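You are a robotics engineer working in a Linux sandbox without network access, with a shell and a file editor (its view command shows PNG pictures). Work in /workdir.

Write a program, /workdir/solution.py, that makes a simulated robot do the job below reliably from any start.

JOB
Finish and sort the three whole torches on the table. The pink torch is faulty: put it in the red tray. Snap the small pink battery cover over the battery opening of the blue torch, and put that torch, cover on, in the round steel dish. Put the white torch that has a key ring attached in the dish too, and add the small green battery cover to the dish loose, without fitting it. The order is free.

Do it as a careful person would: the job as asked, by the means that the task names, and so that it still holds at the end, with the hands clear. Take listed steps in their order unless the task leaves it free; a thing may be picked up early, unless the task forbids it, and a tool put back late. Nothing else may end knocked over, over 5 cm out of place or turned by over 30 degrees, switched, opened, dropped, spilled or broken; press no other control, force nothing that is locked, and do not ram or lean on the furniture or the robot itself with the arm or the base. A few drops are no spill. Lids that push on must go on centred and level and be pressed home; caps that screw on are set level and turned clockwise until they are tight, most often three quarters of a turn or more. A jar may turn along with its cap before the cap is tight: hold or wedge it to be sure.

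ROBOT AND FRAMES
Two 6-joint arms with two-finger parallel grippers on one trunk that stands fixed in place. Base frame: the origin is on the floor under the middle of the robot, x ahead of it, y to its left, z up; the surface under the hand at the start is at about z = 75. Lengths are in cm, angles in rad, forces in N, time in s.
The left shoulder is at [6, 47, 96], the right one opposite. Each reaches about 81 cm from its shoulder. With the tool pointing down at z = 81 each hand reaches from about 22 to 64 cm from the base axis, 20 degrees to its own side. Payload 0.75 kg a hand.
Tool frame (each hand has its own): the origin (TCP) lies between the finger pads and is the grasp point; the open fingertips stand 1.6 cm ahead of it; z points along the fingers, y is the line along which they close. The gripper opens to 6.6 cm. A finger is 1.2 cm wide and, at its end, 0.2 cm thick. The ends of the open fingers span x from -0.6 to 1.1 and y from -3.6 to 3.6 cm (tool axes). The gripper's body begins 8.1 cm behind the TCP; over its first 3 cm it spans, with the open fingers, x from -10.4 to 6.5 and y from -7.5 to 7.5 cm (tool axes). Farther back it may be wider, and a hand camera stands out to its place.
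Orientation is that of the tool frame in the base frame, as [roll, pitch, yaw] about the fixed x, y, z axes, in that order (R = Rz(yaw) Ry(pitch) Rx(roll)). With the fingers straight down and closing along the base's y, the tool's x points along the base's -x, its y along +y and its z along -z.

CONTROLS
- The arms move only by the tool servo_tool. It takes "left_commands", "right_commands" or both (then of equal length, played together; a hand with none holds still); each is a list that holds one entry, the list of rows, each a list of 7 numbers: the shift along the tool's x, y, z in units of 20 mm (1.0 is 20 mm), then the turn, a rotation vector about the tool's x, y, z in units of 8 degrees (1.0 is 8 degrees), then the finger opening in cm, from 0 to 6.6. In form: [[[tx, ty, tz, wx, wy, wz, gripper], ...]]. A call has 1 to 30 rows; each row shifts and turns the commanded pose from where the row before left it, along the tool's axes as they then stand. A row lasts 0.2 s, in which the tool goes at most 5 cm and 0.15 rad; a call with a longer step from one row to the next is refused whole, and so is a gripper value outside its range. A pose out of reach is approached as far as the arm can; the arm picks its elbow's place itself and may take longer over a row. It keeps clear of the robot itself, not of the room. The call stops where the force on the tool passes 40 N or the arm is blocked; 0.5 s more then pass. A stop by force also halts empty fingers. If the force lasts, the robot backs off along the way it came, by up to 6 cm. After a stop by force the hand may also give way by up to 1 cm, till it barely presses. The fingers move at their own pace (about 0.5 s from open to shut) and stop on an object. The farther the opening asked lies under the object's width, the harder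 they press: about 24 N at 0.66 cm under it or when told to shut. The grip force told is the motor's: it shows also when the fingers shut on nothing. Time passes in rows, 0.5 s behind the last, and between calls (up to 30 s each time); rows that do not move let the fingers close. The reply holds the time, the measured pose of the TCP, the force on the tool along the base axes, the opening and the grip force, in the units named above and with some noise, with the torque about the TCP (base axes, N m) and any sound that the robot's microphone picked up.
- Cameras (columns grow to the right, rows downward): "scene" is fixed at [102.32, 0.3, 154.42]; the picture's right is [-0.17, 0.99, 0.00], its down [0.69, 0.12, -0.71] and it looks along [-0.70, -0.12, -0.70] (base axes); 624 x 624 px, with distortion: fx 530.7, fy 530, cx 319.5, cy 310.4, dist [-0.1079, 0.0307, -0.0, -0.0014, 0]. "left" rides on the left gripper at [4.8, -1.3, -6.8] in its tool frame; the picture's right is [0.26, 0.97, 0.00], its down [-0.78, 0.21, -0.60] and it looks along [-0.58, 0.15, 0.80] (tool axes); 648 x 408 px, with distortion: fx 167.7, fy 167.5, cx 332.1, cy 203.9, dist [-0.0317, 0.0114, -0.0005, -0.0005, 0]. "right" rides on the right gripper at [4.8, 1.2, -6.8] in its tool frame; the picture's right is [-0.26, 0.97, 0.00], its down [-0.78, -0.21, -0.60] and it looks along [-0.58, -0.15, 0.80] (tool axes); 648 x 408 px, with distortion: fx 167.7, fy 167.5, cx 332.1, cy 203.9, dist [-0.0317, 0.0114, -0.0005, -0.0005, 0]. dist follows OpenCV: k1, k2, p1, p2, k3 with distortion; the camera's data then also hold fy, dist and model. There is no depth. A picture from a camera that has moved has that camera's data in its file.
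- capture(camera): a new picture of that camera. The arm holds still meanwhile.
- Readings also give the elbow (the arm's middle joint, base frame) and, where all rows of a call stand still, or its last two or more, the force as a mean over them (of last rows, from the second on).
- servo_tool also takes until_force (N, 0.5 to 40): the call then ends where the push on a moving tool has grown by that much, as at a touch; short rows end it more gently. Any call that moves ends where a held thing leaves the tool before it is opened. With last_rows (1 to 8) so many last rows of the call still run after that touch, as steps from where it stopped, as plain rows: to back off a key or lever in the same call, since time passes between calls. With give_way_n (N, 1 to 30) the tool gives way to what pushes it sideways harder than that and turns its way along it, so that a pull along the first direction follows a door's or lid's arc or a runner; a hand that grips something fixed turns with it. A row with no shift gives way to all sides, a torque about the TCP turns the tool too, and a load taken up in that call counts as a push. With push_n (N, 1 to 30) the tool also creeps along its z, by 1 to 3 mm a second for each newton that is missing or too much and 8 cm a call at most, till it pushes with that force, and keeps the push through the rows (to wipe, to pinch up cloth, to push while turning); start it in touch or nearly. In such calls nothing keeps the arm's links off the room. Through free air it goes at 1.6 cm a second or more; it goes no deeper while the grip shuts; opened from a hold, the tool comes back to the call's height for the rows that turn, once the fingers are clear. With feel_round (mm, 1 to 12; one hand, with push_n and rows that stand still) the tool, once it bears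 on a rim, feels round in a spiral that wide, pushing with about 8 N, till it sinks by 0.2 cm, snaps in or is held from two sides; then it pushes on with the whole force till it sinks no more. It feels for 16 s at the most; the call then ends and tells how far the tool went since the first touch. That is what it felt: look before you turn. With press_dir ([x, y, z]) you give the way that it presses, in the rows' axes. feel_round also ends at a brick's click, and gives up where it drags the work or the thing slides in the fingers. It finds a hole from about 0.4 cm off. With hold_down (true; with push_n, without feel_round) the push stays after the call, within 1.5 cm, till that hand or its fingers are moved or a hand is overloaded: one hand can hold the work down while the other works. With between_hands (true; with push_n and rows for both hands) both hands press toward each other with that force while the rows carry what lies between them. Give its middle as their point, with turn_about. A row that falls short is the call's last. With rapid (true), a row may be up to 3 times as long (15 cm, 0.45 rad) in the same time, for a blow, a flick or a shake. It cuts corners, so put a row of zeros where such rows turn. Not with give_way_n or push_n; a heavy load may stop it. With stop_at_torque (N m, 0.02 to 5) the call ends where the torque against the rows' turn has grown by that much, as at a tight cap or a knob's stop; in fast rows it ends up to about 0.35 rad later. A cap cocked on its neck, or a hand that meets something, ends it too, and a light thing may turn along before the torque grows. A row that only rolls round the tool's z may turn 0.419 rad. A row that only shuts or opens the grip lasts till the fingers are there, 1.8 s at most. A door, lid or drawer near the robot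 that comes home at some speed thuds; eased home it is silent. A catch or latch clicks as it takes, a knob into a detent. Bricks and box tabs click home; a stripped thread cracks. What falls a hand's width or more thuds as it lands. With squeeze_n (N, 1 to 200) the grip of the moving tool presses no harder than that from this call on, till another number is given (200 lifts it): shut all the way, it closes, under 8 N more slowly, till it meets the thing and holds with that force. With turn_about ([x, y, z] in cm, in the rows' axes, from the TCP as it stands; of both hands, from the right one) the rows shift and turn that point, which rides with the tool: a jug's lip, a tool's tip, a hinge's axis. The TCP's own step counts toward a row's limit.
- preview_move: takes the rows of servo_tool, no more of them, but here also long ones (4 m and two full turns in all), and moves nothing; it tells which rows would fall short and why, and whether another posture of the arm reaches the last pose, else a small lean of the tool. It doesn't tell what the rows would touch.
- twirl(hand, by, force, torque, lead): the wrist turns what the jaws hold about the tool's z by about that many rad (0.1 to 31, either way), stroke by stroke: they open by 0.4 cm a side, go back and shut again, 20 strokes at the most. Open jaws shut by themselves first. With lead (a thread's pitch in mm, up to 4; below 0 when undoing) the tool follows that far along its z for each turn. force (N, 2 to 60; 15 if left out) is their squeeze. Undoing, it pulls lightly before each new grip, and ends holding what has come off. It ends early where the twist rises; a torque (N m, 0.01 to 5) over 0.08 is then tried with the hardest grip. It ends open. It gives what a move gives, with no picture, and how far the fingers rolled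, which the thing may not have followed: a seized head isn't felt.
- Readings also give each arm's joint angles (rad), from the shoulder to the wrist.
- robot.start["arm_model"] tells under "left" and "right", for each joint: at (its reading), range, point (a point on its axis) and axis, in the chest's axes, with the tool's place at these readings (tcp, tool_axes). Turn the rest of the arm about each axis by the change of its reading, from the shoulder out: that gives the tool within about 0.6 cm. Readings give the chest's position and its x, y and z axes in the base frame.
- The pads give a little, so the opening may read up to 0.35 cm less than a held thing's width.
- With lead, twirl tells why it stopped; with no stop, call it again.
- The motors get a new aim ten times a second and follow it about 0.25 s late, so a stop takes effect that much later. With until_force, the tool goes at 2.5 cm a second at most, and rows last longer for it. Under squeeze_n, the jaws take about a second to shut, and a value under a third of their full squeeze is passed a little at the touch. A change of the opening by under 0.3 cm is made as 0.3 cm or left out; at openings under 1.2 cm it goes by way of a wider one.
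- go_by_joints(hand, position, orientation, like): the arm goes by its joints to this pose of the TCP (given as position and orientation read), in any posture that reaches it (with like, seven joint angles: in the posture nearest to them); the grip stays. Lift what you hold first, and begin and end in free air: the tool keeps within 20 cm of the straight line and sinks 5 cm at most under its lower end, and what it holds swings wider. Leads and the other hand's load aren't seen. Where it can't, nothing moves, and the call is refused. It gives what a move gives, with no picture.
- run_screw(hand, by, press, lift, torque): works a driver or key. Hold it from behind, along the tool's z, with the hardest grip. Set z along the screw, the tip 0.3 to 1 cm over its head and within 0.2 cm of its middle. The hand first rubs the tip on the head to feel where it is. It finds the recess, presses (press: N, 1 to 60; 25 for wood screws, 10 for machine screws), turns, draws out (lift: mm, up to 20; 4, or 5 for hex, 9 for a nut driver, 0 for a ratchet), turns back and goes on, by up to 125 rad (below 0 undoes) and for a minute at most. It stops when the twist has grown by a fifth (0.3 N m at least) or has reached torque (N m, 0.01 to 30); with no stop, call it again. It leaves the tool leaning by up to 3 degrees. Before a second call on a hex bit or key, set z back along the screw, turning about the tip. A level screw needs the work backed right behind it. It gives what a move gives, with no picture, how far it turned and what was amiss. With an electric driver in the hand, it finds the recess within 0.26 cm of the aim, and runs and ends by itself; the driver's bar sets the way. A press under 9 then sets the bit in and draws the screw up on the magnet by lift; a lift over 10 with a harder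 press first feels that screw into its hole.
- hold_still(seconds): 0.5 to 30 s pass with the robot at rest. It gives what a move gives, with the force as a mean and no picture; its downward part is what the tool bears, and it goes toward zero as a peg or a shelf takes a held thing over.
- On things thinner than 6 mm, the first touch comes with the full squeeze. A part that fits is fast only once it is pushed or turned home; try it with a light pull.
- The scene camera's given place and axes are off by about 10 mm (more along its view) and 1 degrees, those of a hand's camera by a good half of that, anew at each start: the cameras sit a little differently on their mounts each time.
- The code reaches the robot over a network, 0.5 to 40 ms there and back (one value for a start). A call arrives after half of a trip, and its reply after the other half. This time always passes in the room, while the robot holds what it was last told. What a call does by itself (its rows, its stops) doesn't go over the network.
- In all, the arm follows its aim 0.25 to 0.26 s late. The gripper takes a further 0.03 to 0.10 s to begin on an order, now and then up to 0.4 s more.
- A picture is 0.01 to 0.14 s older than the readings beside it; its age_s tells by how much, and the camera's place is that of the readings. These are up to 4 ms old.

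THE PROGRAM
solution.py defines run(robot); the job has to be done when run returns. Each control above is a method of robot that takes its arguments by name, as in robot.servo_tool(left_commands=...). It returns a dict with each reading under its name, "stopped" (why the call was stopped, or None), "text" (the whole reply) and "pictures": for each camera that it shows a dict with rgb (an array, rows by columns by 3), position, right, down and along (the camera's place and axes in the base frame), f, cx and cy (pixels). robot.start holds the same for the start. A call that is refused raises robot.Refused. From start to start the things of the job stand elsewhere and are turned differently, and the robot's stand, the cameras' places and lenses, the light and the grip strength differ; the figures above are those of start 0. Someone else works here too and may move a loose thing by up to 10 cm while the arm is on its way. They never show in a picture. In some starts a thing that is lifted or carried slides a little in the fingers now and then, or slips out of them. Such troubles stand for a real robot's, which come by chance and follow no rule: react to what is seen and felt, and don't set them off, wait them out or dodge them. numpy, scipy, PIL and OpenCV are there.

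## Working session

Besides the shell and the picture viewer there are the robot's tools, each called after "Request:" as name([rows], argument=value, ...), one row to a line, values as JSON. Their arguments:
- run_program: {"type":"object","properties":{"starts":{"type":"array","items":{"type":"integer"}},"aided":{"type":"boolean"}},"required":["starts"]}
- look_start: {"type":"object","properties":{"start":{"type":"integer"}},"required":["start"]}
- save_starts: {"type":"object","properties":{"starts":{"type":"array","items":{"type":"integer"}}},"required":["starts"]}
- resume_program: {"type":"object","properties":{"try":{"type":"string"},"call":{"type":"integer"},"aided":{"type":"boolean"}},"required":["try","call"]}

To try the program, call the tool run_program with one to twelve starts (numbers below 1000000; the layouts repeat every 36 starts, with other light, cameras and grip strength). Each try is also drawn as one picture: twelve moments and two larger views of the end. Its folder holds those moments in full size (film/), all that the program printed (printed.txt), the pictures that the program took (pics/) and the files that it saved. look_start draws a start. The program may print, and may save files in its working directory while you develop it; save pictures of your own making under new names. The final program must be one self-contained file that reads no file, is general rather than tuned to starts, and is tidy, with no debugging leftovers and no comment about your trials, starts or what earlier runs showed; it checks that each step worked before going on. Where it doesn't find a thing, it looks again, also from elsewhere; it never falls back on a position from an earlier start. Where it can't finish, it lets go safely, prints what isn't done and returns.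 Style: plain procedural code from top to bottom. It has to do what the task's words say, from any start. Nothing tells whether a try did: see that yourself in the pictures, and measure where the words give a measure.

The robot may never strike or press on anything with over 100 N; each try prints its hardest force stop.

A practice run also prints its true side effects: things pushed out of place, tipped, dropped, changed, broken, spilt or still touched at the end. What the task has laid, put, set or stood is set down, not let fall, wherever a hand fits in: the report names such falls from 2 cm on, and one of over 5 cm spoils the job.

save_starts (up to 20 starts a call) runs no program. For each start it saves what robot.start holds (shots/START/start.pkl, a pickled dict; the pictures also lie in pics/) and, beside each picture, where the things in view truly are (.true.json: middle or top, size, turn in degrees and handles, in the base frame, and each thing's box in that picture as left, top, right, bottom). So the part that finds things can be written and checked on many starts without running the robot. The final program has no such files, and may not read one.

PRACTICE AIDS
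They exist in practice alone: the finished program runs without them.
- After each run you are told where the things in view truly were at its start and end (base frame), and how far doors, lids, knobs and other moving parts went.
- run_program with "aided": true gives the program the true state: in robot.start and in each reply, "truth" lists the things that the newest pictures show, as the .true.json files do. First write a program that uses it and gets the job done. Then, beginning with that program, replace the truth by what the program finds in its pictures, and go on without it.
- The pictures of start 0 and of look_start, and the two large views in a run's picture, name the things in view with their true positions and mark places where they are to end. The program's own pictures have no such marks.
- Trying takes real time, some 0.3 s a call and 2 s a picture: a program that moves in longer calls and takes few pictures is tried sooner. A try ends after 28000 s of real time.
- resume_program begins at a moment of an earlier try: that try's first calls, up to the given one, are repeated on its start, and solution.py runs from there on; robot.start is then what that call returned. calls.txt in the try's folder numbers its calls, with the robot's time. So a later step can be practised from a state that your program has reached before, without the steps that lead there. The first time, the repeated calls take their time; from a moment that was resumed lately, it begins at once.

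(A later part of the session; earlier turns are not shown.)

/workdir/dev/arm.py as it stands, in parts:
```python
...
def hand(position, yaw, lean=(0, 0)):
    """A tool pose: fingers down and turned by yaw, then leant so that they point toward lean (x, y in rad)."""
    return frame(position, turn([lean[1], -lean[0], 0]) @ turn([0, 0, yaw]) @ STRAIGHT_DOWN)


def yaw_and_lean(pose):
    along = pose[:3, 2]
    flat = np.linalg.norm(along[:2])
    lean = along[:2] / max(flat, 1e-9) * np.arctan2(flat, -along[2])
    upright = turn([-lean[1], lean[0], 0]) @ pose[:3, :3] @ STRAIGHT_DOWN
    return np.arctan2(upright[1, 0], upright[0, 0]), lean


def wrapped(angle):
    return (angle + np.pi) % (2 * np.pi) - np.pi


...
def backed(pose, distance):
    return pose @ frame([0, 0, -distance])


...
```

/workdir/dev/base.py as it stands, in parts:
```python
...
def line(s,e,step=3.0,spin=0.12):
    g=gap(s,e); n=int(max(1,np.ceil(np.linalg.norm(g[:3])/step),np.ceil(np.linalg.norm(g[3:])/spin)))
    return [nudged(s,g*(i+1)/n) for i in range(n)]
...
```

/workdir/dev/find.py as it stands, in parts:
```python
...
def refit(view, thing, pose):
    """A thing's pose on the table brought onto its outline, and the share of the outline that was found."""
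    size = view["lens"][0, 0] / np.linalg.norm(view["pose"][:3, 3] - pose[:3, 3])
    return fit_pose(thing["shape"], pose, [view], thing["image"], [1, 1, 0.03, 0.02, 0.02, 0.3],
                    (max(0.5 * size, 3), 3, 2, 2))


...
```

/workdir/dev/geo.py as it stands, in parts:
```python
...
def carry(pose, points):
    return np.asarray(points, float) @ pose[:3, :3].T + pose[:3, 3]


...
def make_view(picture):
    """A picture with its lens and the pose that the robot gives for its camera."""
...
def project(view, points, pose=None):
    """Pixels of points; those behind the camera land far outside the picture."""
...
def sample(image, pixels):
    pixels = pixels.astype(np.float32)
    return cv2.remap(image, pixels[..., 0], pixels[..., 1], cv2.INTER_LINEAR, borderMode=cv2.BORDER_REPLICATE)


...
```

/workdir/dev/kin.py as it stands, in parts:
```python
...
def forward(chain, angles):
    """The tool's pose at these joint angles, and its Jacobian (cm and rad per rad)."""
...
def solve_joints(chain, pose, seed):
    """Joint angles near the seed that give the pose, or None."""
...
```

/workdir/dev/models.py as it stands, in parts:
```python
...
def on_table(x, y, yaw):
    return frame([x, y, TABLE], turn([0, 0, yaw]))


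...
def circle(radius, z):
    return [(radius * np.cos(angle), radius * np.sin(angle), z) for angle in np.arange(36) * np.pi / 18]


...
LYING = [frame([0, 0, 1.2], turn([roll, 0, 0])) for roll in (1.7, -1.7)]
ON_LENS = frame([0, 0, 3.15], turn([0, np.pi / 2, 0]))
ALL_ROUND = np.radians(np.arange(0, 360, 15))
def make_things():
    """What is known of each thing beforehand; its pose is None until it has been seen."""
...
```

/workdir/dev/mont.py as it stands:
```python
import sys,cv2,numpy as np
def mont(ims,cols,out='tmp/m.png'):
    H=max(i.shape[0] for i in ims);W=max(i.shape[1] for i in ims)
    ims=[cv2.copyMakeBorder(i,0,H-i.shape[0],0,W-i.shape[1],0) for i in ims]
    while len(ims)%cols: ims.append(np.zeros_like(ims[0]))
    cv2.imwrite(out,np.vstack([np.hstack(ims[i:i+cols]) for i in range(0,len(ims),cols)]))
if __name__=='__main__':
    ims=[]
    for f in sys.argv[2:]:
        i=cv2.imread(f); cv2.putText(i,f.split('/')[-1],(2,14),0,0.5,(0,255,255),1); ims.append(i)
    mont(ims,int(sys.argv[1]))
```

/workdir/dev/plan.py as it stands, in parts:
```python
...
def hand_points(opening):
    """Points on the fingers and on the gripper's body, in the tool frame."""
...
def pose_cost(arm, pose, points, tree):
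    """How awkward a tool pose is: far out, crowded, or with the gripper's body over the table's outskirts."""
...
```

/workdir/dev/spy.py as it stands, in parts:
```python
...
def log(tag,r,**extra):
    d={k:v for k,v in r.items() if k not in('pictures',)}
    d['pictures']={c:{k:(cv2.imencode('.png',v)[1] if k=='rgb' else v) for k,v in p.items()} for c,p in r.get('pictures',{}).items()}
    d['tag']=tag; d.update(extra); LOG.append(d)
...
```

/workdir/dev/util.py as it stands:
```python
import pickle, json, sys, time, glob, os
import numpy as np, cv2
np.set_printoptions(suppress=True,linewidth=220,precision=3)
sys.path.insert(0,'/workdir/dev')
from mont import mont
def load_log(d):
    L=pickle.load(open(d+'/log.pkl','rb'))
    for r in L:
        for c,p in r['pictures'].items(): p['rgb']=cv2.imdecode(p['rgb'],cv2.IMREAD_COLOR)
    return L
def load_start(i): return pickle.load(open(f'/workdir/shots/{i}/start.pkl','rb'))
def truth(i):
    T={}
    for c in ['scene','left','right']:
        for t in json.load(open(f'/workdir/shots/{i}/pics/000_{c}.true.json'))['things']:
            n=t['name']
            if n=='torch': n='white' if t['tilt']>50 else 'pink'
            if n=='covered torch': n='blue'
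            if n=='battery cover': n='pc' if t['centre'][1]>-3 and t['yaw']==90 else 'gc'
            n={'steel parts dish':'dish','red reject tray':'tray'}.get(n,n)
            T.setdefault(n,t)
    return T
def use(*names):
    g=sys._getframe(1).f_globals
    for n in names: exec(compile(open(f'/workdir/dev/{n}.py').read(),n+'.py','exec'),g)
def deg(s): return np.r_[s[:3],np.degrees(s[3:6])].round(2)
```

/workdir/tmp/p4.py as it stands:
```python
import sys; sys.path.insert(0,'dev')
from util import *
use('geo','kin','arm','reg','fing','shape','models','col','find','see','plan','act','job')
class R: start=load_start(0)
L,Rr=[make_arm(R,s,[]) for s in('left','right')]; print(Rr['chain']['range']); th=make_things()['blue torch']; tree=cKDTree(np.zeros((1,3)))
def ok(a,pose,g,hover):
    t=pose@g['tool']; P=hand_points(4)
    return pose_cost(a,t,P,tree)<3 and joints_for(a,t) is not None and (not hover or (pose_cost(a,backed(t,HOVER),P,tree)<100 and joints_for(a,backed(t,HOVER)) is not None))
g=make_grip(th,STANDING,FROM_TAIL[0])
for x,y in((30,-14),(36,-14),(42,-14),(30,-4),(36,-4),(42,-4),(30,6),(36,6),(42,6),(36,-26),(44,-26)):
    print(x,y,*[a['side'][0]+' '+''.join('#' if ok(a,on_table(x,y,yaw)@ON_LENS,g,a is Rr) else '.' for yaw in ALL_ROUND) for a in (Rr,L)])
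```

```bash
cd /workdir; cat >> tmp/p4.py <<'E'
import inspect
def raw(arm,pose,cont):
    chain=arm['chain']; outward = pose[:2, 3] - chain["points"][0, :2]
    seed = np.array([np.arctan2(outward[1], outward[0]) * chain["axes"][0, 2], 0.5, 1.4, 0, 1.2, 0])
    upright = forward(chain, seed); yaw,lean=yaw_and_lean(pose)
    seed[5] = wrapped(yaw - yaw_and_lean(upright[0])[0]) * np.sign(upright[1][5, 5])
    for part in ((0.4,0.7,1) if cont else (1,)):
        s=solve_joints(chain,hand(pose[:3,3],yaw,lean*part),seed)
        if s is not None: seed=s
    return s
for k,yaw in enumerate(ALL_ROUND):
    t=on_table(30,-14,yaw)@ON_LENS@g['tool']; print(k,round(pose_cost(Rr,t,hand_points(4),tree),1),raw(Rr,t,0),raw(Rr,t,1),raw(Rr,backed(t,9),1))
E
python tmp/p4.py | tail -24
```

```text
0 0.3 [ 0.712  0.829  1.365  0.462  1.562 -2.583] [ 0.712  0.829  1.365  0.462  1.562 -2.583] [ 0.64   0.877  1.021  0.438  1.857 -2.512]
1 0.3 [ 0.771  0.894  1.231  0.341  1.692 -2.711] [ 0.771  0.894  1.231  0.341  1.692 -2.711] [ 0.72   1.015  0.751  0.346  2.046 -2.633]
2 0.3 [ 0.835  0.944  1.128  0.216  1.79  -2.863] [ 0.835  0.944  1.128  0.216  1.79  -2.863] [ 0.804  1.178  0.427  0.245  2.251 -2.779]
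3 0.4 [ 0.902  0.973  1.068  0.082  1.846 -3.035] [ 0.902  0.973  1.068  0.082  1.846 -3.035] None
4 0.4 [ 0.969  0.976  1.062 -0.055  1.851  3.068] [ 0.969  0.976  1.063 -0.055  1.851  3.068] None
5 0.4 [ 1.036  0.952  1.112 -0.19   1.805  2.894] [ 1.036  0.952  1.112 -0.19   1.805  2.894] [ 1.063  1.227  0.329 -0.225  2.307  2.807]
6 0.4 [ 1.1    0.905  1.208 -0.317  1.714  2.738] [ 1.1    0.905  1.208 -0.317  1.714  2.738] [ 1.148  1.044  0.694 -0.327  2.084  2.658]
7 0.4 [ 1.161  0.842  1.337 -0.438  1.59   2.605] [ 1.161  0.842  1.337 -0.438  1.59   2.605] [ 1.229  0.904  0.969 -0.42   1.894  2.532]
8 1.1 [ 1.214  0.77   1.488 -0.558  1.442  2.496] [ 1.214  0.77   1.488 -0.558  1.442  2.496] [ 1.304  0.771  1.227 -0.51   1.704  2.43 ]
9 2.0 [ 1.257  0.693  1.649 -0.686  1.279  2.411] [ 1.257  0.693  1.649 -0.686  1.279  2.411] [ 1.371  0.64   1.475 -0.605  1.513  2.346]
10 2.3 [ 1.287  0.615  1.815 -0.834  1.106  2.351] [ 1.287  0.615  1.815 -0.834  1.106  2.351] [ 1.424  0.511  1.716 -0.713  1.321  2.277]
11 3.5 [ 1.298  0.539  1.977 -1.016  0.93   2.322] [ 1.298  0.539  1.977 -1.016  0.93   2.322] [ 1.458  0.383  1.946 -0.843  1.126  2.222]
12 2.2 [ 1.282  0.47   2.128 -1.256  0.757  2.334] [ 1.282  0.47   2.128 -1.256  0.757  2.334] [ 1.461  0.258  2.163 -1.009  0.928  2.18 ]
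13 3.5 [ 1.234  0.412  2.259 -1.589  0.598  2.413] [ 1.234  0.412  2.259 -1.589  0.598  2.413] [ 1.415  0.137  2.358 -1.231  0.722  2.156]
14 2.3 [ 1.147  0.368  2.36  -2.062  0.468  2.594] [ 1.147  0.368  2.36  -2.062  0.468  2.594] [ 1.298  0.031  2.516 -1.556  0.497  2.175]
15 1.9 [ 1.025  0.344  2.418  0.44  -0.389 -0.235] [ 1.025  0.344  2.417 -2.702  0.389  2.907] [ 1.094 -0.04   2.612 -2.203  0.259  2.448]
16 1.0 [ 0.886  0.342  2.423 -0.298 -0.382  0.158] [ 0.886  0.342  2.423  2.843  0.381 -2.983] [ 0.838 -0.047  2.621  2.444  0.221 -2.61 ]
17 0.3 [ 0.759  0.362  2.375  2.175  0.447 -2.647] [ 0.759  0.362  2.375  2.175  0.447 -2.647] [ 0.619  0.014  2.54   1.643  0.45  -2.196]
18 0.3 [ 0.664  0.402  2.282  1.67   0.569 -2.441] [ 0.664  0.402  2.282  1.67   0.569 -2.441] [ 0.485  0.115  2.393  1.284  0.679 -2.156]
19 0.3 [ 0.608  0.458  2.155  1.313  0.725 -2.346] [ 0.608  0.458  2.155  1.313  0.725 -2.345] [ 0.428  0.234  2.204  1.047  0.888 -2.176]
20 0.3 [ 0.587  0.525  2.007  1.057  0.896 -2.322] [ 0.587  0.525  2.007  1.057  0.896 -2.322] [ 0.423  0.359  1.99   0.872  1.087 -2.214]
21 0.3 [ 0.593  0.6    1.847  0.866  1.072 -2.344] [ 0.593  0.6    1.847  0.866  1.072 -2.344] [ 0.451  0.486  1.762  0.736  1.282 -2.267]
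22 0.3 [ 0.619  0.678  1.682  0.713  1.245 -2.399] [ 0.619  0.678  1.682  0.713  1.245 -2.399] [ 0.501  0.615  1.523  0.625  1.476 -2.333]
23 0.3 [ 0.661  0.755  1.519  0.583  1.411 -2.479] [ 0.661  0.755  1.519  0.583  1.411 -2.479] [ 0.566  0.745  1.276  0.528  1.667 -2.414]
```

```bash
cd /workdir; python - <<'E'
import sys; sys.path.insert(0,'dev')
from util import *
L=pickle.load(open('runs/030_start0/log.pkl','rb')); print([(i,list(r['pictures'])[0][0]) for i,r in enumerate(L) if r['pictures']])
L=pickle.load(open('runs/022_start0/log.pkl','rb')); print([(i,list(r['pictures'])[0][0]) for i,r in enumerate(L) if r['pictures']])
E
ls runs/030_start0/film; python - <<'E'
import cv2,glob,sys
sys.path.insert(0,'/workdir/dev')
from mont import mont
f=sorted(glob.glob('/workdir/runs/030_start0/film/*'))
ims=[cv2.resize(cv2.imread(x)[270:390,140:260],(420,420),interpolation=cv2.INTER_CUBIC) for x in (f[0],f[8],f[11])]
import pickle
L=pickle.load(open('/workdir/runs/030_start0/log.pkl','rb'))
for n in (147,151,161):
    p=list(L[n]['pictures'].values())[0]; ims.append(cv2.imdecode(p['rgb'],1)[...,::-1][:,110:530].copy())
mont(ims,3,'/workdir/tmp/m.png')
E
```

```text
[(0, 's'), (5, 'l'), (7, 'l'), (9, 'l'), (11, 'l'), (13, 'l'), (17, 'r'), (19, 'r'), (21, 'r'), (23, 'r'), (25, 'r'), (27, 's'), (30, 'l'), (33, 'l'), (36, 'l'), (43, 's'), (44, 'l'), (46, 'l'), (52, 'r'), (55, 'r'), (58, 'r'), (66, 's'), (68, 'r'), (71, 'r'), (74, 'r'), (82, 's'), (84, 'r'), (87, 'r'), (90, 'r'), (93, 'r'), (96, 'r'), (103, 's'), (104, 'r'), (106, 'r'), (111, 'r'), (114, 'r'), (117, 'r'), (124, 's'), (125, 'r'), (127, 'r'), (135, 'l'), (138, 'l'), (141, 'l'), (147, 'l'), (151, 'l'), (161, 'r')]
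[(0, 's'), (5, 'l'), (7, 'l'), (9, 'l'), (11, 'l'), (13, 'l'), (17, 'r'), (19, 'r'), (21, 'r'), (23, 'r'), (25, 'r'), (27, 's'), (30, 'l'), (33, 'l'), (36, 'l'), (41, 's'), (42, 'l'), (44, 'l'), (50, 'r'), (52, 'r'), (55, 'r'), (58, 'r'), (65, 's'), (66, 'r'), (68, 'r'), (73, 'r'), (76, 'r'), (79, 'r'), (85, 's'), (86, 'r'), (88, 'r'), (96, 'l'), (99, 'l'), (102, 'l'), (108, 'l'), (110, 'l'), (118, 'r'), (121, 'r'), (124, 'r'), (128, 'r'), (131, 'r'), (134, 'r'), (136, 'l'), (139, 'l'), (141, 'l'), (147, 'l'), (150, 'l'), (151, 'r'), (161, 'r'), (171, 'r'), (183, 'l'), (184, 'r'), (197, 'r'), (201, 'r'), (214, 'l'), (215, 'r'), (227, 'r'), (230, 'r'), (243, 'l'), (244, 'r'), (257, 'r'), (263, 'r'), (276, 'l'), (280, 'l'), (290, 'r'), (293, 'r'), (296, 'r'), (299, 'l'), (301, 'l'), (304, 'l'), (307, 'l'), (313, 'l'), (315, 'l'), (316, 'r'), (329, 'r'), (331, 'r'), (333, 'r'), (335, 'r'), (336, 'l'), (337, 'r'), (339, 'r'), (341, 'r'), (343, 'r'), (345, 'r'), (346, 'l'), (347, 'r'), (349, 'r'), (351, 'r'), (353, 'r'), (355, 'r'), (356, 'l'), (357, 'r'), (359, 'r'), (361, 'r'), (363, 'r'), (365, 'r'), (368, 'l'), (370, 'l'), (380, 'r'), (383, 'r'), (385, 'r'), (388, 'l'), (391, 's'), (393, 'r'), (395, 'r'), (398, 'r'), (401, 'l'), (403, 'l'), (406, 'l'), (409, 'l'), (423, 'r'), (426, 'r')]
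00_0s.png
01_25s.png
02_60s.png
03_86s.png
04_105s.png
05_121s.png
06_149s.png
07_178s.png
08_203s.png
09_240s.png
10_296s.png
11_346s.png
```

View /workdir/tmp/m.png

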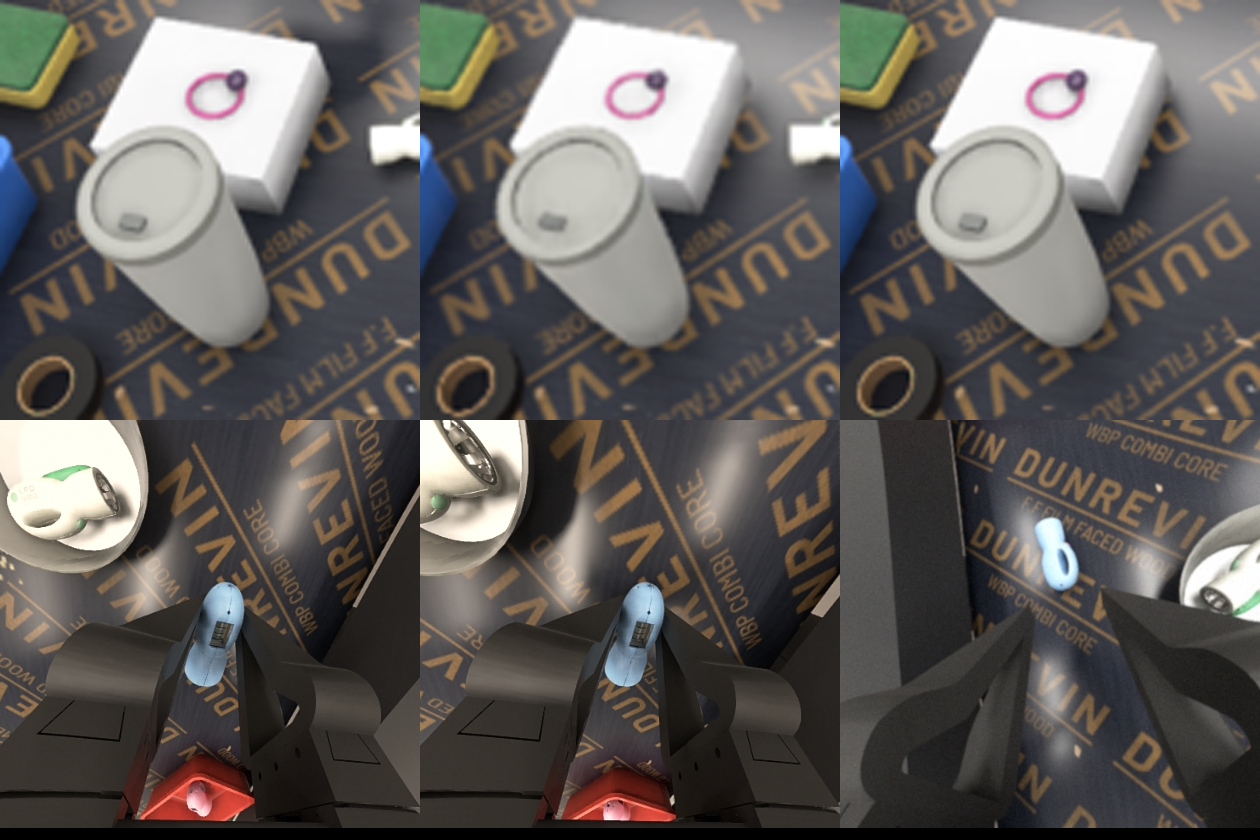

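```bash
cd /workdir; cat > tmp/s1.py <<'E'
import sys; sys.path.insert(0,'dev')
from util import *
use('geo','kin','arm','reg','fing','shape','models','col','find','see','plan')
T=make_things(); ims=[]
for d,n,name,xy,yaw in (('030_start0',161,'blue torch',(27.5,-6),95),('030_start12',293,'blue torch',(32.3,-11.9),87),('030_start12',72,'pink torch',(33.5,-0.8),120),('030_start12',75,'pink torch',(33.5,-0.8),120),('030_start12',218,'white torch',(70,-27.7),-67),('030_start0',114,'white torch',(65.4,-22.9),-67)):
    L=pickle.load(open(f'runs/{d}/log.pkl','rb')); V=pickle.load(open(f'runs/{d}/views.pkl','rb'))['views']
    p=dict(list(L[n]['pictures'].values())[0]); p['rgb']=cv2.imdecode(p['rgb'],1); v=make_view(p); v['pose']=V[n]['pose']
    R=[refit(v,T[name],on_table(*xy,np.radians(yaw))@r) for r in LYING]; print(n,[round(r[1],2) for r in R],[r[0][:2,3] for r in R])
    pose=R[0][0]; z,x=np.meshgrid(np.linspace(2.5,-2.5,250),np.linspace(-4,4,400),indexing='ij')
    pts=np.stack([x,0*x+0.8,z],-1); im=sample(v['rgb'],project(v,carry(pose,pts)))[...,::-1].copy()
    for k in range(-3,4): cv2.line(im,(200+50*k,0),(200+50*k,10),(0,255,255)); 
    for k in range(-2,3): cv2.line(im,(0,125+50*k),(10,125+50*k),(0,255,255)); cv2.circle(im,(150,125+25*k),1,(0,0,255))
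    ims.append(im)
mont(ims,3)
E
python tmp/s1.py
```

```text
161 [np.float64(0.84), np.float64(0.86)] [array([27.405, -6.1  ]), array([27.614, -6.083])]
293 [np.float64(0.87), np.float64(0.76)] [array([ 32.478, -12.036]), array([ 32.672, -12.061])]
72 [np.float64(0.79), np.float64(0.69)] [array([33.497, -0.78 ]), array([33.705, -0.73 ])]
75 [np.float64(0.75), np.float64(0.53)] [array([33.519, -0.849]), array([33.712, -0.752])]
218 [np.float64(0.77), np.float64(0.95)] [array([ 70.184, -27.644]), array([ 69.992, -27.757])]
114 [np.float64(0.74), np.float64(0.79)] [array([ 65.572, -22.848]), array([ 65.41 , -22.914])]
```

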